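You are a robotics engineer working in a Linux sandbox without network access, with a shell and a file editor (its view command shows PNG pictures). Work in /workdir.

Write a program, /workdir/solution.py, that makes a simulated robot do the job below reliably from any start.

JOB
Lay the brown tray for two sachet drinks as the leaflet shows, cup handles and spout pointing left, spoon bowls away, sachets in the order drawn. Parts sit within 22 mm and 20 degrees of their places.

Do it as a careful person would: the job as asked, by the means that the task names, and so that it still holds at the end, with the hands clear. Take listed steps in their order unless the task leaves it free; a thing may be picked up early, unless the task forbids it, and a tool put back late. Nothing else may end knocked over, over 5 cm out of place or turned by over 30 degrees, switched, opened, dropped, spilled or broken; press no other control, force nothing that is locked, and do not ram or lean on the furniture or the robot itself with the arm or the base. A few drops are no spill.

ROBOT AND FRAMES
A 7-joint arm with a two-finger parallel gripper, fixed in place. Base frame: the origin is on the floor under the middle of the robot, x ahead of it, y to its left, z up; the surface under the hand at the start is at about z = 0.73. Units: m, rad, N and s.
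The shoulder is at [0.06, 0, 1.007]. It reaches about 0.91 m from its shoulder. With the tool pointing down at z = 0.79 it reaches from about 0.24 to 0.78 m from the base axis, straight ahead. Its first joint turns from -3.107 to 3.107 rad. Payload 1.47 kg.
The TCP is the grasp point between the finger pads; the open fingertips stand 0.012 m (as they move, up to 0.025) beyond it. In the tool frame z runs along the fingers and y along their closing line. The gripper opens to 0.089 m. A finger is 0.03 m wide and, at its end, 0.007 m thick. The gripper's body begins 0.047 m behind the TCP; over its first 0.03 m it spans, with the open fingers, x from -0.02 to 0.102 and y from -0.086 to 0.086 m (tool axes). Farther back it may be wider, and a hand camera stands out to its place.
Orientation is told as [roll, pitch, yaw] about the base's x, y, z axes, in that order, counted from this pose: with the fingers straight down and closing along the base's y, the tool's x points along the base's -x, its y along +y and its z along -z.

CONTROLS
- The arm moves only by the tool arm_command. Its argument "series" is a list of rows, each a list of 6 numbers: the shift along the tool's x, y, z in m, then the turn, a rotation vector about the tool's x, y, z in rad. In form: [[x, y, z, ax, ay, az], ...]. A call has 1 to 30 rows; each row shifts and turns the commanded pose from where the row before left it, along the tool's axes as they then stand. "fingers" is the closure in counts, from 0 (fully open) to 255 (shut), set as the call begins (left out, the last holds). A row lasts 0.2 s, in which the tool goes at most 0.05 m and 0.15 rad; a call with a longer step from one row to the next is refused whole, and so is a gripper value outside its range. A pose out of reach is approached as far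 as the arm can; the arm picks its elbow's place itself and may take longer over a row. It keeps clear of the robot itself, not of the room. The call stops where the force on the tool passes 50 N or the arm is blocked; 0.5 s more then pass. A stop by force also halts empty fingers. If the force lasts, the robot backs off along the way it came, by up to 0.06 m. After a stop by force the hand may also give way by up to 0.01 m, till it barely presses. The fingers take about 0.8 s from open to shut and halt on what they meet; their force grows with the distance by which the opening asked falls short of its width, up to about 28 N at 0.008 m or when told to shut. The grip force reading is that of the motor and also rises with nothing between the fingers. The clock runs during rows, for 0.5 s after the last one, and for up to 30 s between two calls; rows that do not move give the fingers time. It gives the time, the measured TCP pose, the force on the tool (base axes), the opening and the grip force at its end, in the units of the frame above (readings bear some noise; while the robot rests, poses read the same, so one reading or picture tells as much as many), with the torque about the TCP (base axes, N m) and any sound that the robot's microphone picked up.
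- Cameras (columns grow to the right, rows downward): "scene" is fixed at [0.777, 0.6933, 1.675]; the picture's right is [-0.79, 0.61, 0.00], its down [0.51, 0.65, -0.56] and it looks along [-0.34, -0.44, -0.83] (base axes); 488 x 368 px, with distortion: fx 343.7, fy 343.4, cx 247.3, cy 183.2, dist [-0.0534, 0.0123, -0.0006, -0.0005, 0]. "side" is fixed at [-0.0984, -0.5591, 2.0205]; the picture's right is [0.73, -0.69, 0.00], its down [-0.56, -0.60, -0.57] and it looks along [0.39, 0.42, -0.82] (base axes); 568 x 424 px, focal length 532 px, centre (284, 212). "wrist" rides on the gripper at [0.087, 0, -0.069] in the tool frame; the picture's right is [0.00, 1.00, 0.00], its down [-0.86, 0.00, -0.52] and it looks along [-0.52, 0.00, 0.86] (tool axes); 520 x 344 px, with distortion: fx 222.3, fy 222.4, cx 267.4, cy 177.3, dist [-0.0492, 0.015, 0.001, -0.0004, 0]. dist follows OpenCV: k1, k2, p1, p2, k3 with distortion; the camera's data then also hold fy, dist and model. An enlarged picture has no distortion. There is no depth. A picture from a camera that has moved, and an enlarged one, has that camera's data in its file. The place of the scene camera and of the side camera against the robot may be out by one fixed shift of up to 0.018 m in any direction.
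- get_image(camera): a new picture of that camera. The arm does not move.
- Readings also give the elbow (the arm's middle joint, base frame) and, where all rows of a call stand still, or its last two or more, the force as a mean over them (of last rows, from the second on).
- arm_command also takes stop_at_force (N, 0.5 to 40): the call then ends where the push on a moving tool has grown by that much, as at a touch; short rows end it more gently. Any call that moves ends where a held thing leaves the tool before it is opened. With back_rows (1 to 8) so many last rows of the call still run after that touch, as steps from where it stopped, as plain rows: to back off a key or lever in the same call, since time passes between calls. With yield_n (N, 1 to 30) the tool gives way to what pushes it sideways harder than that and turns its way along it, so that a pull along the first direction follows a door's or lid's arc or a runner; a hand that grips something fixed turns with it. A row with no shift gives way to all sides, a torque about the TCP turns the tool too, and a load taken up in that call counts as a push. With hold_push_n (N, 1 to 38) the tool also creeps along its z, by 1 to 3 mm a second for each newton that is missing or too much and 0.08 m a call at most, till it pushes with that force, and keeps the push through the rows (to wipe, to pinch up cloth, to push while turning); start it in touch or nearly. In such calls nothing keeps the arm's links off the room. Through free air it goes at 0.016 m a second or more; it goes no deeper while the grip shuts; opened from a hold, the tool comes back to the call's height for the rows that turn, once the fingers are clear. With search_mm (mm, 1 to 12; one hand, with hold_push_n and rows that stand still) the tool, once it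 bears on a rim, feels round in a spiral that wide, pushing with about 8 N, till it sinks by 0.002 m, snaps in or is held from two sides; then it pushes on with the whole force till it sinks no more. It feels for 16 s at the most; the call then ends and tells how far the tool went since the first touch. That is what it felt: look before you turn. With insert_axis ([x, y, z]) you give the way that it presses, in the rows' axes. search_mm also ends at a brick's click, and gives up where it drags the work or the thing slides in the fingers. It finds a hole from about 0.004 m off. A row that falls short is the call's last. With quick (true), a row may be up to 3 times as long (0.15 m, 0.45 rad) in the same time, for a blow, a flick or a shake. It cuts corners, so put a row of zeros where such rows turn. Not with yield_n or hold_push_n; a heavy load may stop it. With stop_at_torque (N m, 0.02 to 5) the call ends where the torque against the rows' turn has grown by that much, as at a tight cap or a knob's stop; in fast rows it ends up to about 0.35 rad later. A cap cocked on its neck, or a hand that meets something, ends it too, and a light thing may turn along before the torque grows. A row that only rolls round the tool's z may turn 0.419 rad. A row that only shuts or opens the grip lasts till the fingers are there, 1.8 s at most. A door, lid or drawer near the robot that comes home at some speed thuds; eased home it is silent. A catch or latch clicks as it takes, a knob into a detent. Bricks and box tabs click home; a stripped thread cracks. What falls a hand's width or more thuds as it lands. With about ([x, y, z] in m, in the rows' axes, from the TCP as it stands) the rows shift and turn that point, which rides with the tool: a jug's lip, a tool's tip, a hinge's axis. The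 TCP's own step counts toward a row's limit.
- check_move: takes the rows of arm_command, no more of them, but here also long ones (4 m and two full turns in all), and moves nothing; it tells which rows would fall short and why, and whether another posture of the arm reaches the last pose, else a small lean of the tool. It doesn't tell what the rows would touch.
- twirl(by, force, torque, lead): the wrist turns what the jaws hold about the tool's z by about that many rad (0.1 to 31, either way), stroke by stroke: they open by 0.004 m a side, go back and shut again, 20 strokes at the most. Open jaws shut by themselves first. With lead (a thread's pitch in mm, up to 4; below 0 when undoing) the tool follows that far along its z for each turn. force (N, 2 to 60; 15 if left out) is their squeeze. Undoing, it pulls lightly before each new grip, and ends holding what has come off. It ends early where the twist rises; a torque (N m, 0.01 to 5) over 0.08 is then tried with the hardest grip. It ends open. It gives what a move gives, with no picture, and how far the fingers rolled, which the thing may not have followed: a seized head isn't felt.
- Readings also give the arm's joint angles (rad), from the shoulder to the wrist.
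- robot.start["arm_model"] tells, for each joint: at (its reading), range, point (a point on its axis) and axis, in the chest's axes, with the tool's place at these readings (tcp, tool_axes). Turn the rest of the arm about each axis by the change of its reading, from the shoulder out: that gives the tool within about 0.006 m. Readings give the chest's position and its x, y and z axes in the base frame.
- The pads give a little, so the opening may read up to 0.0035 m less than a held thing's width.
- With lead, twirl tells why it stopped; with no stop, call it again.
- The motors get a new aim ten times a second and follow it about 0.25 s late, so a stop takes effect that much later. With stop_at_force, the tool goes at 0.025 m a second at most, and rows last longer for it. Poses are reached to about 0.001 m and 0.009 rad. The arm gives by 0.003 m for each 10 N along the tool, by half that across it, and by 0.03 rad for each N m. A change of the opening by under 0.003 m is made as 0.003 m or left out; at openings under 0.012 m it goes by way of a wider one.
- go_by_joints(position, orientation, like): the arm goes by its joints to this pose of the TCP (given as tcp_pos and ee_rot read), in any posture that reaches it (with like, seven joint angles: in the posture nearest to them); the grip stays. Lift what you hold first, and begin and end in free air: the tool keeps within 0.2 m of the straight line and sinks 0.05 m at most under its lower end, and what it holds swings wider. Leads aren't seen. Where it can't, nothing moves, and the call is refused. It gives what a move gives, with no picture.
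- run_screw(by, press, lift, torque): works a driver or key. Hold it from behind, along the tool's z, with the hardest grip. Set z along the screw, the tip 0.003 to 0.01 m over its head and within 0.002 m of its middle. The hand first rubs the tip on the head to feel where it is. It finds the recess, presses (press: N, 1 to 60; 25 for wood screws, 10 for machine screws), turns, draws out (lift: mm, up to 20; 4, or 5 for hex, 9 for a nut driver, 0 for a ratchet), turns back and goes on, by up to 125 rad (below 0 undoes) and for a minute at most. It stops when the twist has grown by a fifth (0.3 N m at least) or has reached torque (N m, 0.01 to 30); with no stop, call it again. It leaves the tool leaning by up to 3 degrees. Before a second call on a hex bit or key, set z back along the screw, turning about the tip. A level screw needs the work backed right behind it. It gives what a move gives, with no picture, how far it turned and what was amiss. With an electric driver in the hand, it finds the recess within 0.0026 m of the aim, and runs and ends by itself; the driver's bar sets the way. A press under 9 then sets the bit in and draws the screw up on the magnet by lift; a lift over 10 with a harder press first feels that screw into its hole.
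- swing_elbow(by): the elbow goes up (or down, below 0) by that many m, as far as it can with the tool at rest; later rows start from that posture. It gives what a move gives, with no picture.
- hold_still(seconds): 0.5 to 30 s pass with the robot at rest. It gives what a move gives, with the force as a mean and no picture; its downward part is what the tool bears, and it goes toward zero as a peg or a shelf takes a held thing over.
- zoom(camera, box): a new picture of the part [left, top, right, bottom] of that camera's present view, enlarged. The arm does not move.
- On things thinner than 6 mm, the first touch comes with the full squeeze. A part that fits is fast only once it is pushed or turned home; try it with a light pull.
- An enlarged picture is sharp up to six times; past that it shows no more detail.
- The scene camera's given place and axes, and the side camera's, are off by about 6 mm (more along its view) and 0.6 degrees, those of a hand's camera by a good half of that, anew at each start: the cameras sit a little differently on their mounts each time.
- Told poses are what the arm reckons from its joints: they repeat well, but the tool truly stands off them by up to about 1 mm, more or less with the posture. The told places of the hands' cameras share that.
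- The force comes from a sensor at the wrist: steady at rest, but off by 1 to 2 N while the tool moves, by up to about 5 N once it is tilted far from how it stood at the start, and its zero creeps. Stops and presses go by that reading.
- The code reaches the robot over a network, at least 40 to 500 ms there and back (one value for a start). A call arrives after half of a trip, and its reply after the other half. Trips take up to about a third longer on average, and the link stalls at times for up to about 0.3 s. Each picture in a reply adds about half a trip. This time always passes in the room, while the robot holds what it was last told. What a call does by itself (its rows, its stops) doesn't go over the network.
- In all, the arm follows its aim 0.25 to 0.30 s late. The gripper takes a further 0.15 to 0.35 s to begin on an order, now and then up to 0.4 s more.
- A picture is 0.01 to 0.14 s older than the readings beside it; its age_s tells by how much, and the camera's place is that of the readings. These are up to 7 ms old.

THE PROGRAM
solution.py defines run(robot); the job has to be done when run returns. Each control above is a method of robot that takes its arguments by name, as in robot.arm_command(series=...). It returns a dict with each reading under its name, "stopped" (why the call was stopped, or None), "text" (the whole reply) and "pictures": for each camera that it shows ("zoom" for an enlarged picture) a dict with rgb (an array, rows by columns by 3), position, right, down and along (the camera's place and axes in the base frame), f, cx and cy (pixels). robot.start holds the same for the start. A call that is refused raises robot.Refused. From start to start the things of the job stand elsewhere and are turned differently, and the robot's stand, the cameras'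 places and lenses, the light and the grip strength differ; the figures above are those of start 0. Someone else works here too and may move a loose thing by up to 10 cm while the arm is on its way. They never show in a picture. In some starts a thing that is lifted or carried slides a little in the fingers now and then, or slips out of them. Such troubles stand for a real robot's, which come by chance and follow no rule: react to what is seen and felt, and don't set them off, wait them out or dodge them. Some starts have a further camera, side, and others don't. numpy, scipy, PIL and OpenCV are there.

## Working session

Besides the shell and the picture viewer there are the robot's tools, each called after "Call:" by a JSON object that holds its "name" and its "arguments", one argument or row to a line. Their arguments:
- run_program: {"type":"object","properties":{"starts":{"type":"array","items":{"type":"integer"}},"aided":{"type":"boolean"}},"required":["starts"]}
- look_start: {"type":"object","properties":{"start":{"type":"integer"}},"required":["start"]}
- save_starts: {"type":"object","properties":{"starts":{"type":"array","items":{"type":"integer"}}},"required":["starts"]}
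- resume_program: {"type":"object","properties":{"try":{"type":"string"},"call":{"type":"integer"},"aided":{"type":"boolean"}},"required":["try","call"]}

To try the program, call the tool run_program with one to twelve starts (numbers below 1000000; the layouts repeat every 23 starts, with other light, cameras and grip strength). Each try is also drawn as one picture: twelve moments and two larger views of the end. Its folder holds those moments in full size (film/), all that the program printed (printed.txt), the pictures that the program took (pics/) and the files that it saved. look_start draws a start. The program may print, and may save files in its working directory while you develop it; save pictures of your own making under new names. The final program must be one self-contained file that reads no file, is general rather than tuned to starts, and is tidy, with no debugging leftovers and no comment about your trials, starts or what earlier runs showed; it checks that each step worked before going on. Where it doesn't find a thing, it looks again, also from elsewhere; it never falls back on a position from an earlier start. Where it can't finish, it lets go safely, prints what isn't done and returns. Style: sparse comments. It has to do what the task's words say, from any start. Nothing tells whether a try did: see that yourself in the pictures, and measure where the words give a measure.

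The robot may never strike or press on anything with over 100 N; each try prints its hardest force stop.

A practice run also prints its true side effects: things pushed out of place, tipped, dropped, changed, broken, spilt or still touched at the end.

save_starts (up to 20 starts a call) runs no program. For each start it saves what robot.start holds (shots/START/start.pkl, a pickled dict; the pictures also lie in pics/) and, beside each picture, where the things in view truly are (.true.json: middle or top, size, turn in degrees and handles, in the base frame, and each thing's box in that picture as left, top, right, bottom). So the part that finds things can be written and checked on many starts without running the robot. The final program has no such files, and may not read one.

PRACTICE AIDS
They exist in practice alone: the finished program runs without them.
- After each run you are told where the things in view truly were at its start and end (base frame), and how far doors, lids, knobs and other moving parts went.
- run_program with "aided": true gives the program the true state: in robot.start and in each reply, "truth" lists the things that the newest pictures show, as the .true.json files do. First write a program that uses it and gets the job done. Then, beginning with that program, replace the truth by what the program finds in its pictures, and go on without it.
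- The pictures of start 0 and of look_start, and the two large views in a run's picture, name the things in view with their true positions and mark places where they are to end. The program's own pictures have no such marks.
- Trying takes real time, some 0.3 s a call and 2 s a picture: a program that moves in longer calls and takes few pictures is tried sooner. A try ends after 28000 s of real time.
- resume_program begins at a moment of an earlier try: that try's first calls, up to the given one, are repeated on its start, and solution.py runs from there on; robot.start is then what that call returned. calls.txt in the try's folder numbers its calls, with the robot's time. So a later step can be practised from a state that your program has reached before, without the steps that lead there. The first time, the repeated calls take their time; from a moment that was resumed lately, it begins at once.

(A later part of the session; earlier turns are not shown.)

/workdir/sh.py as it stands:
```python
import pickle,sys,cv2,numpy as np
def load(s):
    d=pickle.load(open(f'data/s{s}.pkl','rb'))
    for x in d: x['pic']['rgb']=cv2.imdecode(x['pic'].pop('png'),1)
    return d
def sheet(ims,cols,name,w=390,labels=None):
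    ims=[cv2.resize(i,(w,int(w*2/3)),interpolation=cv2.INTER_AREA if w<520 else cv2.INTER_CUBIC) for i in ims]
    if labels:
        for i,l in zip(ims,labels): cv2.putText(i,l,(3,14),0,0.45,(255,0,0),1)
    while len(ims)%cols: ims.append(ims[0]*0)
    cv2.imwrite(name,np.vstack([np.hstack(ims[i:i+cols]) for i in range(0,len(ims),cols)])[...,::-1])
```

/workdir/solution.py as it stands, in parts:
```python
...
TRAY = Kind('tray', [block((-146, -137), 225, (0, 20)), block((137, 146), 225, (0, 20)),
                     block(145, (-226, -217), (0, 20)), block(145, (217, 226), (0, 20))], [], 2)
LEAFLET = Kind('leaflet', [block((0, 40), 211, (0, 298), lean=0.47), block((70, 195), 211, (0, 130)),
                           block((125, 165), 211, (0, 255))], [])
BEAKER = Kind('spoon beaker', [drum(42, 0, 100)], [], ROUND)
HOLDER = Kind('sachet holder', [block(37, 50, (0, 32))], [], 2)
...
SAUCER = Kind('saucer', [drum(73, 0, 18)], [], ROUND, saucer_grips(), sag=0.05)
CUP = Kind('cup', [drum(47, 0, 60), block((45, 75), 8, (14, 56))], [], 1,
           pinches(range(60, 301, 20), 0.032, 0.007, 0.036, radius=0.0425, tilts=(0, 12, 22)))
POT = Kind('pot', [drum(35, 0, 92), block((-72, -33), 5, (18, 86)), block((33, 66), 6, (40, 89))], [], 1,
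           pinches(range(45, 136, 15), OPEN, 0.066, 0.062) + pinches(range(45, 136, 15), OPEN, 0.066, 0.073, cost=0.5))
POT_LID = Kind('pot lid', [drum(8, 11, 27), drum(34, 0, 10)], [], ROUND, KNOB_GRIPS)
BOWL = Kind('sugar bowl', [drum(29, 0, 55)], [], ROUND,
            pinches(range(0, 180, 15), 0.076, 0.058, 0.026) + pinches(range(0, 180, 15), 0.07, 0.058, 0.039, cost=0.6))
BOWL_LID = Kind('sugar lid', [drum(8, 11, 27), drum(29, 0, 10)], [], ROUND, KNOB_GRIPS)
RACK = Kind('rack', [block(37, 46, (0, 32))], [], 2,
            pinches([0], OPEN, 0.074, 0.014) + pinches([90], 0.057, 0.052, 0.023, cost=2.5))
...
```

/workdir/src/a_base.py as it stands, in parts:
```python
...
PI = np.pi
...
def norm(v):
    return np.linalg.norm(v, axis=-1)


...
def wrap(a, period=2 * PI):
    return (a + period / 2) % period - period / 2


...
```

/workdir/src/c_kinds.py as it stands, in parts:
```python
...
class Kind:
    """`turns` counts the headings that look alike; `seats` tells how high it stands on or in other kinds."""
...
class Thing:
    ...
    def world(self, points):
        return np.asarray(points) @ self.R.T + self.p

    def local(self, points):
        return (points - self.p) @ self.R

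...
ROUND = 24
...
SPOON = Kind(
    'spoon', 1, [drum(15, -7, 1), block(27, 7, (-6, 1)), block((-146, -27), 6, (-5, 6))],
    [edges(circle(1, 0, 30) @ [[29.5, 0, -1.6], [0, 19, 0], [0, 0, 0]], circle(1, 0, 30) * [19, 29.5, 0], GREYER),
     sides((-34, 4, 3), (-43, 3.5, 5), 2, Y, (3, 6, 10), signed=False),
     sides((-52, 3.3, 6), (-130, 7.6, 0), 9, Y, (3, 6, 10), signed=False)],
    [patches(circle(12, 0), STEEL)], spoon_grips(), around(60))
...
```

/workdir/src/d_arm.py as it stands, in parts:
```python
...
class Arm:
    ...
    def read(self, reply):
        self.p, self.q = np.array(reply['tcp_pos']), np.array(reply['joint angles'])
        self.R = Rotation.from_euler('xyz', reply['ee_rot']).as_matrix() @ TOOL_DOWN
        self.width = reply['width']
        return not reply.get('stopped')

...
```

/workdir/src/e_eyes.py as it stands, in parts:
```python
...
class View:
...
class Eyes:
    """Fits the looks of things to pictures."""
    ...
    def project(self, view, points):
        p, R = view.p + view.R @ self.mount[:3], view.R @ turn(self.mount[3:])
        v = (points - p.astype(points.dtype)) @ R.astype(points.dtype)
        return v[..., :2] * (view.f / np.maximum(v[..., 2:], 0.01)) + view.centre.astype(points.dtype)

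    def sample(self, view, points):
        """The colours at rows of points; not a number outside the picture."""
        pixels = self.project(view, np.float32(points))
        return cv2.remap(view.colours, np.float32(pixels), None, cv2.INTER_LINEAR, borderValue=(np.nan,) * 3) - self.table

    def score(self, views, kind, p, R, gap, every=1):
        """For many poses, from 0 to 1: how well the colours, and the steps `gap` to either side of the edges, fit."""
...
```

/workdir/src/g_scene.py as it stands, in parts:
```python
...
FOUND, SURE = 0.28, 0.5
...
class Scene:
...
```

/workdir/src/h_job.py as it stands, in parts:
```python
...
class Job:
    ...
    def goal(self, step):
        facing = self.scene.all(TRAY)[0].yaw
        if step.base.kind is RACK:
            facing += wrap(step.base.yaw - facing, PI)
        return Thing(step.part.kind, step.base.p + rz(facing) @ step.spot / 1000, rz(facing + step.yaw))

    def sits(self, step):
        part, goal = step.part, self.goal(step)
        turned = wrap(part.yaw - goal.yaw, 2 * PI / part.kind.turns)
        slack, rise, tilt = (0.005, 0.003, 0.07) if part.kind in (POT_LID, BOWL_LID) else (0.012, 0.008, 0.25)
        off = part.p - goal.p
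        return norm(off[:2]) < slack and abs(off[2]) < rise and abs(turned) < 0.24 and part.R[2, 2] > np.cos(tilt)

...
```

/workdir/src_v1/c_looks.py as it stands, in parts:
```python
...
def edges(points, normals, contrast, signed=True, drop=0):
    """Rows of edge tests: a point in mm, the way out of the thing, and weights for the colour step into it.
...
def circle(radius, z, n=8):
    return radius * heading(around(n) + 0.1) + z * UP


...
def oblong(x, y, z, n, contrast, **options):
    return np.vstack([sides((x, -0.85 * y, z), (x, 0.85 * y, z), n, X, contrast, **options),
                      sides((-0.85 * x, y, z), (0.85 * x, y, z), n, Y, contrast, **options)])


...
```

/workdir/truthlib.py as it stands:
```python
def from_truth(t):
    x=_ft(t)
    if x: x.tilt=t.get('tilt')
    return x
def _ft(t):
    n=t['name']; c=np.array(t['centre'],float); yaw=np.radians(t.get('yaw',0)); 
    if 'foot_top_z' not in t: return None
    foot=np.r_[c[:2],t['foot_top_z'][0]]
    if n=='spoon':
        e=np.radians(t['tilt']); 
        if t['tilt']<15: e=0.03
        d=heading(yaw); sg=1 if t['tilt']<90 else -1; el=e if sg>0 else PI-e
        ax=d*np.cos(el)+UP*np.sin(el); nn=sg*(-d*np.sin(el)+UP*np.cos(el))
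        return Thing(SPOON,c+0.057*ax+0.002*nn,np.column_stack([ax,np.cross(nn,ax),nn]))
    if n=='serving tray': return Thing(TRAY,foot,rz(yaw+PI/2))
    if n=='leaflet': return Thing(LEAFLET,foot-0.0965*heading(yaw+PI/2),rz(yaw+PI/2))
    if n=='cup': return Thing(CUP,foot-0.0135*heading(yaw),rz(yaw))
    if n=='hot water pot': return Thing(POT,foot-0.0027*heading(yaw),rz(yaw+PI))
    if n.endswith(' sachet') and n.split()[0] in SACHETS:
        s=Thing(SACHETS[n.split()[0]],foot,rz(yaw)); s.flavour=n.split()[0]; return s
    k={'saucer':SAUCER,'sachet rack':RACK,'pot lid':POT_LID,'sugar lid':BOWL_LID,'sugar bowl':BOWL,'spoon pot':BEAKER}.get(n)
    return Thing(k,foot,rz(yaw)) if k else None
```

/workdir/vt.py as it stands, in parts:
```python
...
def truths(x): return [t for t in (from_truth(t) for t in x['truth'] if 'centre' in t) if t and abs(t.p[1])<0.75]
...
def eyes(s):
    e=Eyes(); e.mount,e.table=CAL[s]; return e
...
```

```bash
cd /workdir; cat > devhooks.py <<'E'


import pickle, time
np.set_printoptions(precision=1, suppress=True, linewidth=170)
LOG, SHOTS, DEV = [], [], dict(t=0, truth=[], tag='', calls=0)
def log(*a): LOG.append('%4.0f #%d ' % (DEV['t'], DEV['calls']) + ' '.join(map(str, a)))
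def say(*a): log(*a); _print(*a)
_print = print
def print(*a): say(*a)
class Spy:
    def __init__(s, r): s.r = r; s.start = r.start; s.Refused = r.Refused
    def __getattr__(s, name):
        def call(**k):
            o = getattr(s.r, name)(**k); DEV['t'] = o.get('t', DEV['t']); DEV['calls'] += 1
            if name == 'zoom':
                pic = dict(o['pictures']['zoom']); pic['jpg'] = cv2.imencode('.jpg', pic.pop('rgb')[..., ::-1], [1, 97, cv2.IMWRITE_JPEG_SAMPLING_FACTOR, cv2.IMWRITE_JPEG_SAMPLING_FACTOR_444])[1]
                DEV['truth'] = [x for x in (from_truth(t) for t in o.get('truth', []) if 'centre' in t) if x]
                a = DEV['job'].arm
                SHOTS.append(dict(tag=DEV['tag'], pic=pic, truth=o.get('truth', []), p=a.p, R=a.R, call=DEV['calls']))
            if o.get('sound'): say('   sound', DEV['tag'], o['sound'])
            if o.get('stopped'): log('      stopped', o['stopped'][:90], 'w %.1f' % (o['width'] * 1e3))
            return o
        return call
def err(f):
    ts = [t for t in DEV['truth'] if t.kind is f.kind]
    if not ts: return 0, ''
    t = min(ts, key=lambda t: norm(t.p - f.p)); a = 0 if f.kind.turns == ROUND else np.degrees(wrap(f.yaw - t.yaw, 2 * PI / f.kind.turns))
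    return max(norm(f.p - t.p) * 1e3 / (2 if f.kind is SPOON else 1), abs(a) / 2), 'err %s yaw %.0f truetilt %s' % ((f.p - t.p) * 1e3, a, t.tilt)
_fit = Scene.fit
def fit(self, views, thing, guess):
    t0 = time.process_time(); f = _fit(self, views, thing, guess); e, txt = err(f)
    SHOTS[-1]['fit'] = dict(kind=thing.kind.name, guess=(guess.p, guess.R), fit=(f.p, f.R, f.score), things=[(t.kind.name, t.p, t.R) for t in self.things], me=self.things.index(thing), mount=self.eyes.mount.copy(), table=self.eyes.table)
    (say if f.score < FOUND or e > 4 else log)('  fit[%d]' % (len(SHOTS) - 1), thing.kind.name, '%.2f' % f.score, 'at', f.p * 1e3, 'moved', (f.p - guess.p) * 1e3, 'yaw %.0f tilt %.0f' % (np.degrees(f.yaw), np.degrees(np.arccos(min(1, f.R[2, 2])))), txt, 'cpu %.1f' % (time.process_time() - t0))
    return f
Scene.fit = fit
_cal = Eyes.calibrate
def cal(self, views, lid):
    ok = _cal(self, views, lid); log('calib', ok, len(views), self.mount * 1e3, err(lid)[1]); return ok
Eyes.calibrate = cal
_sweep = Scene.sweep
def sweep(self, shift=0.0):
    (say if shift else log)('SWEEP', shift, DEV['tag']); return _sweep(self, shift)
Scene.sweep = sweep
_lay = Job.lay
def lay(self, step):
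    DEV['tag'] = step.name; log('LAY', step.name); _lay(self, step); g = self.goal(step)
    (log if self.sits(step) else say)('   end', step.name, (step.part.p - g.p) * 1e3, 'yaw %.0f tilt %.0f' % (np.degrees(wrap(step.part.yaw - g.yaw)), np.degrees(np.arccos(min(1, step.part.R[2, 2])))), self.sits(step))
Job.lay = lay
_plan = make_plan
def make_plan(arm, part, goal, things, failed):
    DEV.setdefault('plans', []).append(dict(q=arm.q, things=[(t.kind.name, t.p, t.R) for t in things], me=things.index(part), goal=(goal.p, goal.R), call=DEV['calls']))
    t0 = time.process_time(); p = _plan(arm, part, goal, things, failed)
    log('   plan[%d] tilt %.0f open %.0f cost %.1f skew %s h %.2f cpu %.1f' % (len(DEV['plans']) - 1, np.degrees(np.arccos(min(1, -p.R[2, 2]))), p.grip.opening * 1e3, p.grip.cost, p.grip.skew, p.carry[0][0, 2], time.process_time() - t0)); DEV['plan'] = p
    return p
_grip = Arm.grip
def grip(self, width):
    before = self.width; w = _grip(self, width)
    if width == 0: log('   shut %.1f' % (w * 1e3))
    elif 'plan' in DEV and norm(self.p - DEV['plan'].lower[0][-1]) < 0.04: log('   set', (self.p - DEV['plan'].lower[0][-1]) * 1e3, 'w %.1f' % (before * 1e3))
    return w
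Arm.grip = grip
_init = Job.__init__
def init(self, robot): _init(self, robot); DEV['job'] = self
Job.__init__ = init
_run = run
def run(robot):
    t0 = time.time()
    try: _run(Spy(robot))
    finally:
        say('t %.0f calls %d pics %d cpu %.0f real %.0f' % (DEV['t'], DEV['calls'], len(SHOTS), time.process_time(), time.time() - t0))
        open('log.txt', 'w').write('\n'.join(LOG) + '\n'); st = {k: v for k, v in robot.start.items() if k != 'pictures'}
        pickle.dump(dict(shots=SHOTS, plans=DEV.get('plans'), start=st), open('shots.pkl', 'wb'))
E
cat > mk.sh <<'E'
cd /workdir
cat src/a_base.py src/b_shapes.py src/c_looks.py src/c_kinds.py src/d_arm.py src/e_eyes.py src/f_plan.py src/g_scene.py src/h_job.py > solution.py
if [ "$1" = dev ]; then cat truthlib.py devhooks.py >> solution.py; fi
python3 -m py_compile solution.py; wc -l solution.py
E
sh mk.sh dev; python3 -m pyflakes solution.py 2>/dev/null; df -h /workdir | tail -1; du -sh runs
```

```text
1128 solution.py
/dev/vda        252G  2.5G   79G   4% /
748M	runs
```

Call:
{"name": "run_program", "arguments": {
  "starts": [0,5,102],
  "aided": true
}}

```text
start 0: the program ran to its end; ended at 841 s after 524 calls; force stops 0; side effects: none; picture: runs/018_start0/film.png
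truly, at the start (base frame, m): serving tray middle [0.47, 0.04, 0.74], turned -90.0 degrees; saucer middle [0.362, 0.399, 0.739], turned -95.0 degrees; cup middle [0.543, 0.352, 0.76], turned 5.0 degrees; spoon middle [0.515, 0.509, 0.809], turned -130.0 degrees; saucer middle [0.353, -0.288, 0.739], turned -86.0 degrees; cup middle [0.529, -0.264, 0.76], turned 25.0 degrees; spoon middle [0.507, 0.529, 0.809], turned 167.0 degrees; sachet rack middle [0.506, -0.427, 0.746], turned -169.0 degrees; orange sachet middle [0.696, -0.275, 0.775], turned -90.0 degrees; lemon sachet middle [0.632, -0.275, 0.775], turned -90.0 degrees; berry sachet middle [0.664, -0.275, 0.775], turned -90.0 degrees; hot water pot middle [0.715, 0.337, 0.776], turned 107.0 degrees; pot lid middle [0.737, 0.477, 0.743], turned 37.0 degrees; sugar bowl middle [0.614, -0.462, 0.757], turned 21.0 degrees; sugar lid middle [0.39, -0.449, 0.743], turned 19.0 degrees; leaflet middle [0.774, 0.009, 0.863], turned -98.0 degrees
truly, at the end (base frame, m): serving tray middle [0.47, 0.04, 0.74], turned -90.0 degrees; saucer middle [0.405, 0.176, 0.744], turned 158.0 degrees; cup middle [0.407, 0.193, 0.77], turned 87.0 degrees; spoon middle [0.426, -0.141, 0.742], turned 0.0 degrees; saucer middle [0.409, -0.03, 0.744], turned -13.0 degrees; cup middle [0.41, -0.018, 0.77], turned 91.0 degrees; spoon middle [0.426, 0.074, 0.742], turned 0.0 degrees; sachet rack middle [0.552, 0.193, 0.751], turned 1.0 degrees; orange sachet middle [0.552, 0.223, 0.78], turned 1.0 degrees; lemon sachet middle [0.553, 0.191, 0.78], turned 1.0 degrees; berry sachet middle [0.553, 0.162, 0.78], turned 1.0 degrees; hot water pot middle [0.559, -0.003, 0.781], turned -91.0 degrees; pot lid middle [0.559, 0.002, 0.834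], turned 38.0 degrees; sugar bowl middle [0.567, -0.122, 0.762], turned 20.0 degrees; sugar lid middle [0.567, -0.121, 0.797], turned 64.0 degrees; spoon pot middle [0.522, 0.528, 0.78], turned -60.0 degrees
  fit[45] orange sachet 0.11 at [ 665.8 -272.   734. ] moved [0.4 2.2 0. ] yaw 176 tilt 0 err [-30.2   3.    0. ] yaw 86 truetilt 2 cpu 0.5
  fit[47] orange sachet 0.11 at [ 666.3 -272.1  734. ] moved [0.9 2.1 0. ] yaw -174 tilt 0 err [-29.7   2.9   0. ] yaw -84 truetilt 2 cpu 0.4
SWEEP 0.1 
  fit[56] lemon sachet 0.11 at [ 631.  -273.9  734. ] moved [-34.5   0.3   0. ] yaw 90 tilt 0 err [-1.   1.1  0. ] yaw 0 truetilt 2 cpu 0.4
  fit[58] lemon sachet 0.11 at [ 630.9 -273.8  734. ] moved [-34.6   0.4   0. ] yaw 89 tilt 0 err [-1.1  1.2  0. ] yaw -1 truetilt 2 cpu 0.5
SWEEP 0.1 
  fit[67] berry sachet 0.13 at [ 680.4 -256.1  734. ] moved [15.  18.1  0. ] yaw 53 tilt 0 err [16.4 18.9  0. ] yaw -37 truetilt 2 cpu 0.5
  fit[69] berry sachet 0.10 at [ 685.2 -248.9  734. ] moved [19.8 25.3  0. ] yaw 39 tilt 0 err [21.2 26.1  0. ] yaw -51 truetilt 2 cpu 0.5
SWEEP 0.1 
  fit[93] tray 0.54 at [470.3  45.4 730. ] moved [-0.1  5.9  0. ] yaw -0 tilt 0 err [0.3 5.4 0. ] yaw -0 truetilt 0 cpu 0.0
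right spoon: it slipped out of the fingers
  fit[101] tray 0.43 at [470.3  34.4 730. ] moved [ -0.  -10.9   0. ] yaw 0 tilt 0 err [ 0.3 -5.6  0. ] yaw 0 truetilt 0 cpu 0.2
  fit[115] tray 0.47 at [469.2  47.  730. ] moved [-1.4  7.1  0. ] yaw -0 tilt 0 err [-0.8  7.   0. ] yaw -0 truetilt 0 cpu 0.3
  fit[122] tray 0.50 at [470.5  44.6 730. ] moved [ 1.3 -2.4  0. ] yaw -0 tilt 0 err [0.5 4.6 0. ] yaw -0 truetilt 0 cpu 0.2
  fit[129] tray 0.46 at [470.2  48.8 730. ] moved [-0.3  4.2  0. ] yaw -0 tilt 0 err [0.2 8.8 0. ] yaw -0 truetilt 0 cpu 0.2
  fit[136] saucer 0.83 at [403.6 177.7 738.5] moved [-1.5 -4.6  3.5] yaw -0 tilt 1 err [-1.4  1.7  3.5] yaw 0 truetilt 0 cpu 0.1
  fit[174] lemon sachet 0.54 at [553.4 185.6 739. ] moved [ 0.  -6.2  0. ] yaw 0 tilt 0 err [-0.6 -4.4 -0. ] yaw -1 truetilt 4 cpu 0.2
Not laid: left saucer
t 840 calls 524 pics 181 cpu 78 real 482

start 5: the program ran to its end; ended at 992 s after 595 calls; force stops 0; side effects: none; picture: runs/018_start5/film.png
truly, at the start (base frame, m): serving tray middle [0.47, -0.06, 0.74], turned -90.0 degrees; saucer middle [0.346, 0.3, 0.739], turned -95.0 degrees; cup middle [0.548, 0.249, 0.76], turned -20.0 degrees; spoon middle [0.507, 0.392, 0.809], turned -161.0 degrees; saucer middle [0.353, -0.399, 0.739], turned -96.0 degrees; cup middle [0.532, -0.372, 0.76], turned 29.0 degrees; spoon middle [0.511, 0.413, 0.809], turned 137.0 degrees; sachet rack middle [0.46, -0.547, 0.746], turned -104.0 degrees; orange sachet middle [0.696, -0.375, 0.775], turned -90.0 degrees; lemon sachet middle [0.632, -0.375, 0.775], turned -90.0 degrees; berry sachet middle [0.664, -0.375, 0.775], turned -90.0 degrees; hot water pot middle [0.714, 0.255, 0.776], turned -7.0 degrees; pot lid middle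 [0.642, 0.436, 0.744], turned -63.0 degrees; sugar bowl middle [0.741, -0.486, 0.757], turned -54.0 degrees; sugar lid middle [0.323, -0.573, 0.743], turned -18.0 degrees; spoon pot middle [0.523, 0.401, 0.78], turned -95.0 degrees
truly, at the end (base frame, m): serving tray middle [0.47, -0.06, 0.74], turned -90.0 degrees; saucer middle [0.411, 0.078, 0.744], turned -170.0 degrees; cup middle [0.414, 0.094, 0.77], turned 86.0 degrees; spoon middle [0.432, -0.236, 0.742], turned 0.0 degrees; saucer middle [0.41, -0.132, 0.744], turned -5.0 degrees; cup middle [0.411, -0.124, 0.77], turned 89.0 degrees; spoon middle [0.428, -0.027, 0.742], turned 0.0 degrees; sachet rack middle [0.553, 0.083, 0.751], turned 0.0 degrees; orange sachet middle [0.553, 0.113, 0.78], turned 0.0 degrees; lemon sachet middle [0.553, 0.082, 0.78], turned 0.0 degrees; berry sachet middle [0.553, 0.05, 0.78], turned 0.0 degrees; hot water pot middle [0.559, -0.108, 0.781], turned -90.0 degrees; pot lid middle [0.558, -0.104, 0.834], turned -108.0 degrees; sugar bowl middle [0.567, -0.232, 0.762], turned 35.0 degrees; sugar lid middle [0.566, -0.233, 0.797], turned 12.0 degrees; leaflet middle [0.763, -0.11, 0.863], turned -93.0 degrees
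truly, parts that move: light switch rocker turns from -7 (shut) to 7 (open) degrees: 7 at the start, 7 to 7 on the way, 7 at the end
6 5.4 0. ] yaw 0 truetilt 0 cpu 0.0
  fit[45] orange sachet 0.11 at [ 667.6 -373.5  734. ] moved [2.3 0.6 0. ] yaw 171 tilt 0 err [-28.4   1.5   0. ] yaw 81 truetilt 2 cpu 0.5
  fit[47] orange sachet 0.11 at [ 667.8 -372.2  734. ] moved [2.5 1.9 0. ] yaw -172 tilt 0 err [-28.2   2.8   0. ] yaw -82 truetilt 2 cpu 0.4
SWEEP 0.1 
  fit[56] lemon sachet 0.10 at [ 633.  -373.4  734. ] moved [-32.3   0.7   0. ] yaw 89 tilt 0 err [1.  1.6 0. ] yaw -1 truetilt 2 cpu 0.3
  fit[58] lemon sachet 0.10 at [ 632.9 -373.4  734. ] moved [-32.4   0.7   0. ] yaw 90 tilt 0 err [0.9 1.6 0. ] yaw -0 truetilt 2 cpu 0.4
SWEEP 0.1 
  fit[67] berry sachet 0.12 at [ 679.  -348.1  734. ] moved [13.7 26.   0. ] yaw 61 tilt 0 err [15.  26.9  0. ] yaw -29 truetilt 2 cpu 0.4
  fit[69] berry sachet 0.11 at [ 679.9 -356.5  734. ] moved [14.6 17.7  0. ] yaw 59 tilt 0 err [15.9 18.5  0. ] yaw -31 truetilt 2 cpu 0.4
SWEEP 0.1 
  fit[111] tray 0.39 at [470.7 -64.6 730. ] moved [-0.8 -4.8  0. ] yaw 0 tilt 0 err [ 0.7 -4.6  0. ] yaw 0 truetilt 0 cpu 0.2
rack: the fingers met something
  fit[168] orange sachet 0.58 at [552.6 109.1 739. ] moved [-1.6 -5.9  0. ] yaw -4 tilt 0 err [-2.4 -3.9 -0. ] yaw -4 truetilt 4 cpu 0.2
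  fit[186] saucer 0.66 at [ 409.1 -133.5  739. ] moved [-0.5 -0.   4. ] yaw 0 tilt 3 err [-0.9 -1.5  4. ] yaw 0 truetilt 0 cpu 0.1
  fit[192] rack 0.20 at [552.6  82.7 735. ] moved [0.5 1.4 0. ] yaw 0 tilt 0 err [-0.4 -0.3 -0. ] yaw 0 truetilt 0 cpu 0.9
  fit[194] rack 0.21 at [552.3  83.1 735. ] moved [0.2 1.8 0. ] yaw 1 tilt 0 err [-0.7  0.1 -0. ] yaw 1 truetilt 0 cpu 0.9
SWEEP 0.1 berry sachet
  fit[201] rack 0.20 at [630.  -76.7 730. ] moved [0.3 4.9 0. ] yaw -5 tilt 0 err [  77.  -159.7   -5. ] yaw -5 truetilt 0 cpu 0.8
  fit[203] rack 0.21 at [533.2  78.5 735. ] moved [0.  0.7 0. ] yaw 89 tilt 0 err [-19.8  -4.5   0. ] yaw 89 truetilt 0 cpu 0.7
  fit[205] rack 0.18 at [554.7 365.9 730. ] moved [6.3 3.  0. ] yaw 43 tilt 0 err [  1.7 282.9  -5. ] yaw 43 truetilt 0 cpu 0.8
SWEEP -0.1 berry sachet
  fit[212] rack 0.20 at [553.   84.2 735. ] moved [ 2.1 -4.7  0. ] yaw 0 tilt 0 err [-0.   1.2  0. ] yaw 0 truetilt 0 cpu 1.0
  fit[214] rack 0.17 at [557.8 356.1 730. ] moved [-0.4 -0.   0. ] yaw 32 tilt 0 err [  4.8 273.1  -5. ] yaw 32 truetilt 0 cpu 0.8
  fit[216] rack 0.18 at [571.7  80.2 735. ] moved [-55.1 116.6   5. ] yaw 90 tilt 0 err [18.7 -2.8  0. ] yaw -90 truetilt 0 cpu 0.6
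Stopped: the rack is nowhere to be seen
The tray is laid.
t 992 calls 595 pics 217 cpu 104 real 575

start 102: the program ran to its end; ended at 954 s after 595 calls; force stops 0; side effects: none; picture: runs/018_start102/film.png
truly, at the start (base frame, m): serving tray middle [0.42, -0.01, 0.74], turned -90.0 degrees; saucer middle [0.355, 0.307, 0.739], turned -92.0 degrees; cup middle [0.518, 0.309, 0.76], turned 5.0 degrees; spoon middle [0.462, 0.459, 0.809], turned -150.0 degrees; saucer middle [0.294, -0.358, 0.739], turned -89.0 degrees; cup middle [0.479, -0.314, 0.76], turned 25.0 degrees; spoon middle [0.461, 0.48, 0.809], turned 147.0 degrees; sachet rack middle [0.444, -0.475, 0.746], turned 8.0 degrees; orange sachet middle [0.646, -0.325, 0.775], turned -90.0 degrees; lemon sachet middle [0.582, -0.325, 0.775], turned -90.0 degrees; berry sachet middle [0.614, -0.325, 0.775], turned -90.0 degrees; hot water pot middle [0.699, 0.327, 0.776], turned 34.0 degrees; pot lid middle [0.281, 0.503, 0.743], turned 77.0 degrees; sugar bowl middle [0.557, -0.522, 0.757], turned -164.0 degrees; sugar lid middle [0.616, -0.431, 0.743], turned -78.0 degrees; spoon pot middle [0.476, 0.471, 0.78], turned -85.0 degrees
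truly, at the end (base frame, m): serving tray middle [0.42, -0.01, 0.74], turned -90.0 degrees; saucer middle [0.355, 0.126, 0.744], turned 149.0 degrees; cup middle [0.358, 0.138, 0.77], turned 88.0 degrees; spoon middle [0.38, -0.186, 0.742], turned 0.0 degrees; saucer middle [0.358, -0.083, 0.744], turned 3.0 degrees; cup middle [0.36, -0.074, 0.77], turned 89.0 degrees; spoon middle [0.373, 0.026, 0.742], turned -1.0 degrees; sachet rack middle [0.5, 0.141, 0.751], turned -180.0 degrees; orange sachet middle [0.5, 0.171, 0.78], turned 0.0 degrees; lemon sachet middle [0.501, 0.141, 0.78], turned 0.0 degrees; berry sachet middle [0.5, 0.109, 0.78], turned 1.0 degrees; hot water pot middle [0.508, -0.052, 0.781], turned -90.0 degrees; pot lid middle [0.509, -0.048, 0.834], turned 14.0 degrees; sugar bowl middle [0.516, -0.182, 0.762], turned -179.0 degrees; sugar lid middle [0.516, -0.181, 0.797], turned -64.0 degrees; spoon pot middle [0.475, 0.47, 0.78], turned -85.0 degrees
truly, parts that move: light switch rocker turns from -7 (shut) to 7 (open) degrees: 7 at the start, 7 to 7 on the way, 7 at the end
  fit[45] orange sachet 0.14 at [ 643.1 -318.5  734. ] moved [28.3  7.   0. ] yaw 91 tilt 0 err [-2.9  6.5  0. ] yaw 1 truetilt 2 cpu 0.5
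  fit[47] orange sachet 0.13 at [ 642.8 -318.8  734. ] moved [28.   6.7  0. ] yaw 91 tilt 0 err [-3.2  6.2  0. ] yaw 1 truetilt 2 cpu 0.4
SWEEP 0.1 
  fit[56] lemon sachet 0.10 at [ 616.6 -328.8  734. ] moved [ 1.8 -3.3  0. ] yaw 173 tilt 0 err [34.6 -3.8  0. ] yaw 83 truetilt 2 cpu 0.5
  fit[58] lemon sachet 0.10 at [ 616.4 -330.4  734. ] moved [ 1.6 -4.9  0. ] yaw 168 tilt 0 err [34.4 -5.4  0. ] yaw 78 truetilt 2 cpu 0.7
SWEEP 0.1 
  fit[67] berry sachet 0.12 at [ 629.6 -333.4  734. ] moved [14.8 -7.9  0. ] yaw 126 tilt 0 err [15.6 -8.4  0. ] yaw 36 truetilt 2 cpu 0.4
  fit[69] berry sachet 0.11 at [ 629.5 -327.2  734. ] moved [14.7 -1.7  0. ] yaw 125 tilt 0 err [15.5 -2.2  0. ] yaw 35 truetilt 2 cpu 0.5
SWEEP 0.1 
  fit[111] tray 0.50 at [420.   -2.7 730. ] moved [0.1 6.7 0. ] yaw -0 tilt 0 err [-0.   7.3  0. ] yaw -0 truetilt 0 cpu 0.0
  fit[118] tray 0.47 at [419.9  -2.7 730. ] moved [-0.1 -0.   0. ] yaw -0 tilt 0 err [-0.1  7.3  0. ] yaw -0 truetilt 0 cpu 0.2
pot lid: it has been moved
  fit[193] rack 0.26 at [500.3 140.  735. ] moved [-0.  -2.9  0. ] yaw 0 tilt 0 err [ 0.3 -1.  -0. ] yaw 0 truetilt 0 cpu 0.9
  fit[195] rack 0.23 at [499.6 141.6 735. ] moved [-0.7 -1.4  0. ] yaw 1 tilt 0 err [-0.4  0.6 -0. ] yaw 1 truetilt 0 cpu 0.8
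SWEEP 0.1 berry sachet
  fit[202] rack 0.20 at [505.7 168.4 735. ] moved [-4.3  0.7  0. ] yaw 1 tilt 0 err [ 5.7 27.4  0. ] yaw 1 truetilt 0 cpu 1.0
  fit[204] rack 0.16 at [591.3  79.9 730. ] moved [  3.5 112.4   0. ] yaw 0 tilt 0 err [ 91.3 -61.1  -5. ] yaw 0 truetilt 0 cpu 0.8
  fit[206] rack 0.18 at [503.2 429.9 730. ] moved [ 8.5 -5.8  0. ] yaw 37 tilt 0 err [  3.2 288.9  -5. ] yaw 37 truetilt 0 cpu 1.0
SWEEP -0.1 berry sachet
  fit[213] rack 0.17 at [487.  173.2 735. ] moved [-0.9 -1.6  0. ] yaw 90 tilt 0 err [-13.   32.2   0. ] yaw -90 truetilt 0 cpu 0.8
  fit[215] rack 0.17 at [455.2 432.8 730. ] moved [2.8 1.2 0. ] yaw 151 tilt 0 err [-44.8 291.8  -5. ] yaw -29 truetilt 0 cpu 0.9
  fit[217] rack 0.17 at [510.4 433.1 730. ] moved [ 0.3 -2.8  0. ] yaw 34 tilt 0 err [ 10.4 292.1  -5. ] yaw 34 truetilt 0 cpu 1.0
Stopped: the rack is nowhere to be seen
The tray is laid.
t 954 calls 595 pics 218 cpu 102 real 551
```

```bash
cd /workdir; cat > rv.py <<'E'
exec(open('vt.py').read())
import warnings; warnings.simplefilter('ignore')
KINDS={k.name:k for k in (TRAY,LEAFLET,BEAKER,HOLDER,SPOON,SAUCER,CUP,POT,POT_LID,BOWL,BOWL_LID,RACK,*SACHETS.values())}
def run_(name):
    f=sorted(glob.glob(f'runs/{name}/shots.pkl'))[-1]; D=pickle.load(open(f,'rb'))
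    return D
def pic(x):
    p=dict(x['pic']); p['rgb']=cv2.imdecode(p.pop('jpg'),1)[...,::-1].copy(); return p
def state(D,i):
    f=D['shots'][i]['fit']; sc=Scene.__new__(Scene); sc.eyes=Eyes(); sc.eyes.mount,sc.eyes.table=f['mount'],f['table']
    sc.things=[Thing(KINDS[n],p,R) for n,p,R in f['things']]; th=sc.things[f['me']]
    vs=[View(pic(x)) for x in D['shots'][i-1:i+1]]
    tr=[t for x in D['shots'][i-1:i+1] for t in truths(x) if t.kind is th.kind]; tr=min(tr,key=lambda t:norm(t.p-f['fit'][0])) if tr else None
    return sc,vs,th,Thing(th.kind,*f['guess']),Thing(th.kind,*f['fit']),tr
def draw(D,i,th=None,both=True):
    sc,vs,_,g,f,tr=state(D,i); out=[]; th=th or f
    for x,v in zip(D['shots'][i-1:i+1],vs):
        im=pic(x)['rgb']; im=np.uint8(255*(im/max(1,np.percentile(im,99.5))).clip(0,1)**0.8)
        for u in sc.eyes.project(v,th.world(th.kind.edges[:,:3])):
            if np.abs(u).max()<2000: cv2.circle(im,(int(round(u[0])),int(round(u[1]))),1,(0,255,0),-1)
        out.append(im)
    return out
def show(items,cols=2,w=520,name='pics/m1.png'):
    ims=[]
    for n,i in items: ims+=draw(run_(n),i)
    sheet(ims,cols,name,w)
def fits(D,kind): return [i for i,x in enumerate(D['shots']) if 'fit' in x and kind in x['fit']['kind']]
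E
cat > lg.sh <<'E'
# usage: lg.sh run pattern
grep -h -E "$2" runs/$1/log.txt | sed -e 's/  */ /g' -e 's/\[ /[/g' | cut -c1-${3:-170}
E
sh lg.sh 018_start0 'calib|fit.*(tray|rack|holder|beaker)'; sh lg.sh 018_start5 'calib'; sh lg.sh 018_start102 'calib'
python3 - <<'E'
exec(open('rv.py').read())
show([('018_start0',129),('018_start5',192)])
E
```

```text
 61 #32 calib True 9 [-1.8 2.3 4.6 1.4 1.8 -3.5] err [-1. 0.8 0. ] yaw 0 truetilt 0
 66 #36 fit[17] tray 0.64 at [470.8 38.8 730. ] moved [0.1 -3.2 0. ] yaw 0 tilt 0 err [0.8 -1.2 0. ] yaw 0 truetilt 0 cpu 0.0
 106 #68 fit[33] rack 0.71 at [505.1 -426.5 730. ] moved [2.7 5. 0. ] yaw 11 tilt 0 err [-0.9 0.5 0. ] yaw 0 truetilt 0 cpu 0.2
 112 #72 fit[35] spoon beaker 0.45 at [522.4 524.2 730. ] moved [0.5 -3.1 0. ] yaw 0 tilt 0 err [-1.6 -0.8 0. ] yaw 0 truetilt 0 cpu 0.1
 121 #80 fit[39] sachet holder 0.56 at [665.4 -274.2 730. ] moved [1.3 4.2 0. ] yaw 90 tilt 0 cpu 0.0
 230 #160 fit[79] tray 0.75 at [470.4 42.6 730. ] moved [-0.4 3.8 0. ] yaw 0 tilt 0 err [0.4 2.6 0. ] yaw 0 truetilt 0 cpu 0.0
 276 #185 fit[86] tray 0.54 at [470.4 39.4 730. ] moved [0. -3.2 0. ] yaw -0 tilt 0 err [0.4 -0.6 0. ] yaw -0 truetilt 0 cpu 0.0
 319 #210 fit[93] tray 0.54 at [470.3 45.4 730. ] moved [-0.1 5.9 0. ] yaw -0 tilt 0 err [0.3 5.4 0. ] yaw -0 truetilt 0 cpu 0.0
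 323 #214 fit[95] spoon beaker 0.45 at [522. 524.2 730. ] moved [-0.4 0. 0. ] yaw 0 tilt 0 err [-2. -0.8 0. ] yaw 0 truetilt 0 cpu 0.1
 358 #235 fit[101] tray 0.43 at [470.3 34.4 730. ] moved [-0. -10.9 0. ] yaw 0 tilt 0 err [0.3 -5.6 0. ] yaw 0 truetilt 0 cpu 0.2
 400 #258 fit[107] tray 0.49 at [470.6 39.9 730. ] moved [0.3 5.5 0. ] yaw 0 tilt 0 err [0.6 -0.1 0. ] yaw 0 truetilt 0 cpu 0.2
 406 #262 fit[109] spoon beaker 0.48 at [522.3 524.4 730. ] moved [0.3 0.2 0. ] yaw 0 tilt 0 err [-1.7 -0.6 0. ] yaw 0 truetilt 0 cpu 0.1
 453 #288 fit[115] tray 0.47 at [469.2 47. 730. ] moved [-1.4 7.1 0. ] yaw -0 tilt 0 err [-0.8 7. 0. ] yaw -0 truetilt 0 cpu 0.3
 459 #292 fit[117] rack 0.71 at [505. -426.5 730. ] moved [-0.1 0. 0. ] yaw 11 tilt 0 err [-1. 0.5 0. ] yaw 0 truetilt 0 cpu 0.2
 496 #309 fit[120] rack 0.79 at [555.3 190.8 735. ] moved [-0.2 1. 0. ] yaw -0 tilt 0 err [-0.7 -0.2 0. ] yaw -0 truetilt 0 cpu 0.2
 500 #313 fit[122] tray 0.50 at [470.5 44.6 730. ] moved [1.3 -2.4 0. ] yaw -0 tilt 0 err [0.5 4.6 0. ] yaw -0 truetilt 0 cpu 0.2
 543 #339 fit[129] tray 0.46 at [470.2 48.8 730. ] moved [-0.3 4.2 0. ] yaw -0 tilt 0 err [0.2 8.8 0. ] yaw -0 truetilt 0 cpu 0.2
 723 #459 fit[164] rack 0.79 at [555.2 190.8 735. ] moved [-1.3 -1.8 0. ] yaw -0 tilt 0 err [-0.8 -0.2 -0. ] yaw -0 truetilt 0 cpu 0.2
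 763 #482 fit[170] rack 0.56 at [553.4 191.8 735. ] moved [-1.8 1. 0. ] yaw 1 tilt 0 err [-0.6 -0.2 -0. ] yaw 0 truetilt 0 cpu 0.3
 802 #505 fit[176] rack 0.31 at [552.2 191.9 735. ] moved [-1.3 0.2 0. ] yaw 1 tilt 0 err [-0.8 -0.1 -0. ] yaw 0 truetilt 0 cpu 1.0
 63 #32 calib True 9 [3.7 -2.4 -6.8 -3.4 -2.7 -0.7] err [1. 1.5 0. ] yaw 0 truetilt 0
 60 #32 calib True 9 [1.7 -1.5 4. 2.2 -0.7 3.7] err [0.2 -0.6 0. ] yaw 0 truetilt 0
```

View /workdir/pics/m1.png

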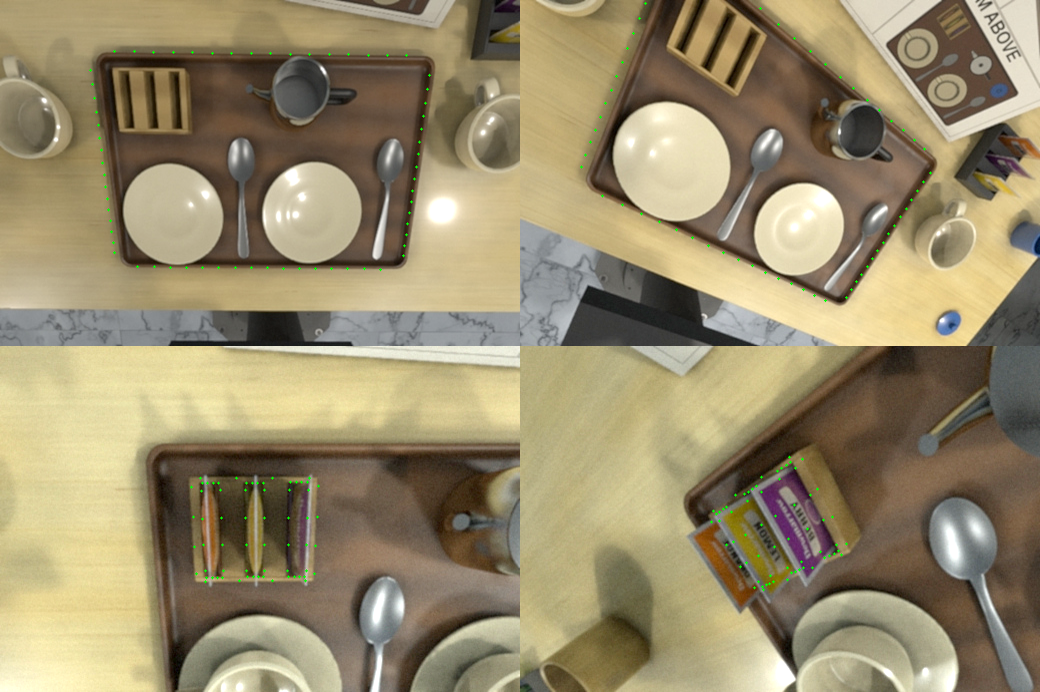

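```bash
cd /workdir; python3 - <<'E'
exec(open('rv.py').read())
from scipy.optimize import minimize
for n in ('018_start0','018_start5','018_start102'):
    D=run_(n); S=[state(D,i) for i in fits(D,'tray')]
    best=[]
    for hx in (141,142,143,144,145):
      for hy in (219,220,221,222,223,224,225):
        for z in (6,10,14,18):
            k=Kind('t',2,TRAY.solids,[oblong(hx,hy,z,16,(-4,0,10))],[TRAY.patches])
            best.append((np.mean([sc.eyes.score(vs,k,tr.p[None],tr.R[None],0.0015)[0] for sc,vs,th,g,f,tr in S]),hx,hy,z))
    print(n,[tuple(np.round(b,2)) for b in sorted(best)[::-1][:5]])
    print([ (t['size'],t['foot_top_z']) for t in D['shots'][17]['truth'] if t['name']=='serving tray'])
E
sh lg.sh 018_start0 'LAY|plan|set|shut|stopped|slip|fit.*spoon 0' 200| sed -n 1,34p
```

```text
018_start0 [(np.float64(0.46), np.float64(144.0), np.float64(220.0), np.float64(18.0)), (np.float64(0.46), np.float64(145.0), np.float64(220.0), np.float64(18.0)), (np.float64(0.45), np.float64(144.0), np.float64(221.0), np.float64(18.0)), (np.float64(0.45), np.float64(145.0), np.float64(221.0), np.float64(18.0)), (np.float64(0.45), np.float64(145.0), np.float64(221.0), np.float64(14.0))]
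[([0.45, 0.29, 0.02], [0.73, 0.75])]
018_start5 [(np.float64(0.45), np.float64(141.0), np.float64(220.0), np.float64(18.0)), (np.float64(0.45), np.float64(141.0), np.float64(221.0), np.float64(18.0)), (np.float64(0.45), np.float64(141.0), np.float64(222.0), np.float64(14.0)), (np.float64(0.45), np.float64(141.0), np.float64(223.0), np.float64(14.0)), (np.float64(0.45), np.float64(141.0), np.float64(224.0), np.float64(14.0))]
[([0.45, 0.29, 0.02], [0.73, 0.75])]
018_start102 [(np.float64(0.44), np.float64(145.0), np.float64(221.0), np.float64(18.0)), (np.float64(0.44), np.float64(145.0), np.float64(220.0), np.float64(18.0)), (np.float64(0.44), np.float64(144.0), np.float64(221.0), np.float64(18.0)), (np.float64(0.44), np.float64(144.0), np.float64(220.0), np.float64(18.0)), (np.float64(0.43), np.float64(145.0), np.float64(222.0), np.float64(14.0))]
[([0.45, 0.29, 0.02], [0.73, 0.75])]
 126 #84 fit[41] spoon 0.52 at [493.2 482.8 852.2] moved [-29.2 -41.4 22.2] yaw -130 tilt 52 err [1.3 1.3 -1.1] yaw 0 truetilt 49 cpu 2.6
 131 #88 fit[43] spoon 0.46 at [473.5 535.4 857.5] moved [-48.9 11.2 27.5] yaw 168 tilt 124 err [-2.4 -0.8 1.2] yaw 1 truetilt 122 cpu 2.5
 226 #156 LAY left saucer
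 234 #164 plan[0] tilt 50 open 16 cost 0.0 skew 0.0 h 0.86 cpu 0.5
 248 #170 shut 6.4
 263 #175 set [-0.1 -0.9 0.8] w 4.4
 272 #181 LAY right saucer
 280 #189 plan[1] tilt 50 open 16 cost 0.0 skew 0.0 h 0.84 cpu 0.4
 293 #195 shut 6.8
 308 #200 set [0.5 0.1 2.8] w 6.4
 315 #206 LAY right spoon
 327 #218 fit[97] spoon 0.54 at [473.8 536.3 857.7] moved [0.4 0.9 0.2] yaw 167 tilt 125 err [-2.1 0.1 1.4] yaw 0 truetilt 122 cpu 0.2
 331 #222 fit[99] spoon 0.61 at [493.4 483. 853.3] moved [0.2 0.2 1.1] yaw -130 tilt 53 err [1.5 1.5 -0. ] yaw 0 truetilt 49 cpu 0.1
 331 #222 plan[2] tilt 12 open 50 cost 0.3 skew 0 h 0.99 cpu 0.4
 340 #226 shut 38.0
 351 #229 stopped stopped in row 19: the held thing left the tool; the commanded pose is now the measured on w 0.0
 354 #231 right spoon: it slipped out of the fingers
 354 #231 LAY right spoon
 362 #239 fit[103] spoon 0.66 at [530. -72.1 746.1] moved [52.4 40.1 -107.2] yaw 106 tilt 2 err [0.6 1.5 -5.6] yaw -1 truetilt 6 cpu 2.4
 362 #239 plan[3] tilt 36 open 50 cost 0.3 skew 0 h 0.80 cpu 0.1
 377 #243 shut 38.4
 390 #248 set [0.2 0.5 0.2] w 38.4
 396 #254 fit[105] spoon 0.74 at [483.8 -141.5 745.9] moved [-1.1 0.1 0.9] yaw -1 tilt 10 err [0.9 -0.5 0.2] yaw -1 truetilt 6 cpu 0.3
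 396 #254 LAY left spoon
 409 #266 fit[111] spoon 0.53 at [473.4 533.9 858.9] moved [-0.4 -2.4 1.2] yaw 168 tilt 124 err [-2.4 0.3 2.6] yaw 0 truetilt 122 cpu 0.1
 409 #266 plan[4] tilt 74 open 50 cost 0.0 skew 0 h 0.98 cpu 0.2
 421 #272 shut 38.0
 443 #278 set [0.1 0.3 0.1] w 38.0
 449 #284 fit[113] spoon 0.69 at [483.3 75. 745.7] moved [-1.1 1.1 0.7] yaw 1 tilt 9 err [0.4 1. -0. ] yaw 1 truetilt 7 cpu 0.3
 449 #284 LAY rack
 459 #292 plan[5] tilt 0 open 89 cost 0.0 skew 0.0 h 0.85 cpu 0.2
 471 #297 shut 74.0
 487 #302 stopped stopped in row 4: the force on the tool changed by as much as was asked; the commanded pos w 74.0
 489 #303 set [-1.1 0.6 6.2] w 74.0
```

```bash
cd /workdir; python3 - <<'E'
exec(open('rv.py').read())
np.set_printoptions(precision=2,suppress=True,linewidth=200)
ks=np.arange(-14,9,2)
print(ks)
for n,i in (('018_start0',129),('018_start102',17)):
    D=run_(n); sc,vs,th,g,f,tr=state(D,i)
    for v in vs:
        print(n,'cam',tr.local(v.p))
        for name,ax,sg,h,o in (('+y',1,1,225,120),('-y',1,-1,225,120),('+x',0,1,145,200),('-x',0,-1,145,200)):
            P=np.zeros((len(ks),20,3)); P[...,ax]=(sg*(h+ks))[:,None]; P[...,1-ax]=np.linspace(-o,o,20); P[...,2]=18
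            c=np.nanmedian(sc.eyes.sample(v,tr.world(P/1000)),axis=1)
            print('  ',name,'l',c[:,0],'r',c[:,2])
E
```

```text
[-14 -12 -10  -8  -6  -4  -2   0   2   4   6   8]
018_start0 cam [0.   0.01 0.57]
   +y l [-0.92 -1.   -1.32 -1.47 -1.35 -1.05 -0.8  -0.68 -0.48 -0.36 -0.25 -0.17] r [0.07 0.09 0.18 0.24 0.25 0.19 0.14 0.1  0.05 0.02 0.01 0.01]
   -y l [-1.25 -1.43 -1.42 -1.19 -0.79 -0.47 -0.12  0.08  0.13  0.15  0.17  0.18] r [ 0.18  0.24  0.26  0.23  0.15  0.09  0.02 -0.01 -0.02 -0.02 -0.02 -0.02]
   +x l [-1.07 -1.14 -1.3  -1.3  -1.01 -0.78 -0.75 -0.55 -0.36 -0.33 -0.26 -0.12] r [0.1  0.15 0.23 0.27 0.22 0.17 0.15 0.06 0.01 0.01 0.02 0.01]
   -x l [-1.08 -1.29 -1.49 -1.52 -1.25 -0.85 -0.55 -0.3  -0.11 -0.04 -0.02  0.01] r [0.12 0.17 0.21 0.23 0.21 0.15 0.11 0.06 0.02 0.02 0.01 0.01]
018_start0 cam [-0.01  0.17  0.54]
   +y l [-1.08 -1.22 -1.24 -1.44 -1.33 -0.93 -0.83 -0.77 -0.56 -0.48 -0.42 -0.36] r [0.09 0.07 0.09 0.21 0.21 0.16 0.14 0.1  0.04 0.02 0.01 0.01]
   -y l [-1.43 -1.45 -1.39 -1.17 -0.84 -0.48 -0.18 -0.01  0.08  0.1   0.11  0.13] r [ 0.22  0.24  0.24  0.21  0.14  0.08  0.04  0.01  0.   -0.   -0.   -0.  ]
   +x l [-1.1  -1.2  -1.37 -1.23 -0.96 -0.73 -0.71 -0.5  -0.32 -0.27 -0.2  -0.11] r [0.08 0.14 0.21 0.25 0.19 0.12 0.1  0.05 0.01 0.01 0.01 0.01]
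   -x l [-0.95 -1.23 -1.4  -1.47 -1.2  -0.78 -0.45 -0.19 -0.01  0.05  0.08  0.1 ] r [ 0.1   0.16  0.21  0.22  0.18  0.13  0.08  0.03  0.01 -0.    0.    0.  ]
018_start102 cam [-0.    0.    0.57]
   +y l [-0.87 -1.07 -1.16 -1.01 -0.78 -0.73 -0.66 -0.54 -0.46 -0.38 -0.24 -0.17] r [0.14 0.2  0.24 0.21 0.16 0.12 0.08 0.04 0.03 0.02 0.02 0.02]
   -y l [-0.98 -1.08 -1.24 -1.45 -1.44 -1.27 -0.78 -0.42  0.01  0.26  0.29  0.3 ] r [ 0.14  0.14  0.17  0.21  0.24  0.23  0.15  0.08  0.01 -0.03 -0.04 -0.04]
   +x l [-0.86 -0.96 -1.12 -1.07 -0.87 -0.68 -0.66 -0.47 -0.28 -0.24 -0.17 -0.09] r [0.14 0.18 0.24 0.26 0.23 0.19 0.15 0.07 0.02 0.01 0.01 0.01]
   -x l [-0.94 -1.13 -1.32 -1.42 -1.25 -0.86 -0.57 -0.29 -0.1  -0.05 -0.03  0.01] r [0.18 0.2  0.22 0.24 0.22 0.17 0.12 0.07 0.02 0.01 0.01 0.01]
018_start102 cam [-0.   -0.16  0.54]
   +y l [-1.22 -1.32 -1.27 -1.12 -0.94 -0.77 -0.59 -0.4  -0.31 -0.29 -0.3  -0.31] r [0.21 0.24 0.24 0.2  0.15 0.11 0.07 0.05 0.03 0.02 0.02 0.02]
   -y l [-0.9  -1.07 -1.15 -1.43 -1.51 -1.1  -0.66 -0.58 -0.25 -0.15 -0.11 -0.08] r [0.18 0.16 0.13 0.18 0.22 0.19 0.13 0.11 0.03 0.01 0.01 0.01]
   +x l [-0.97 -1.06 -1.23 -1.24 -1.05 -0.83 -0.79 -0.65 -0.42 -0.35 -0.3  -0.2 ] r [0.15 0.18 0.24 0.28 0.25 0.19 0.17 0.09 0.03 0.01 0.01 0.02]
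   -x l [-1.17 -1.35 -1.51 -1.57 -1.33 -0.94 -0.63 -0.31 -0.16 -0.12 -0.1  -0.07] r [0.21 0.24 0.24 0.26 0.23 0.17 0.11 0.05 0.02 0.02 0.01 0.01]
```

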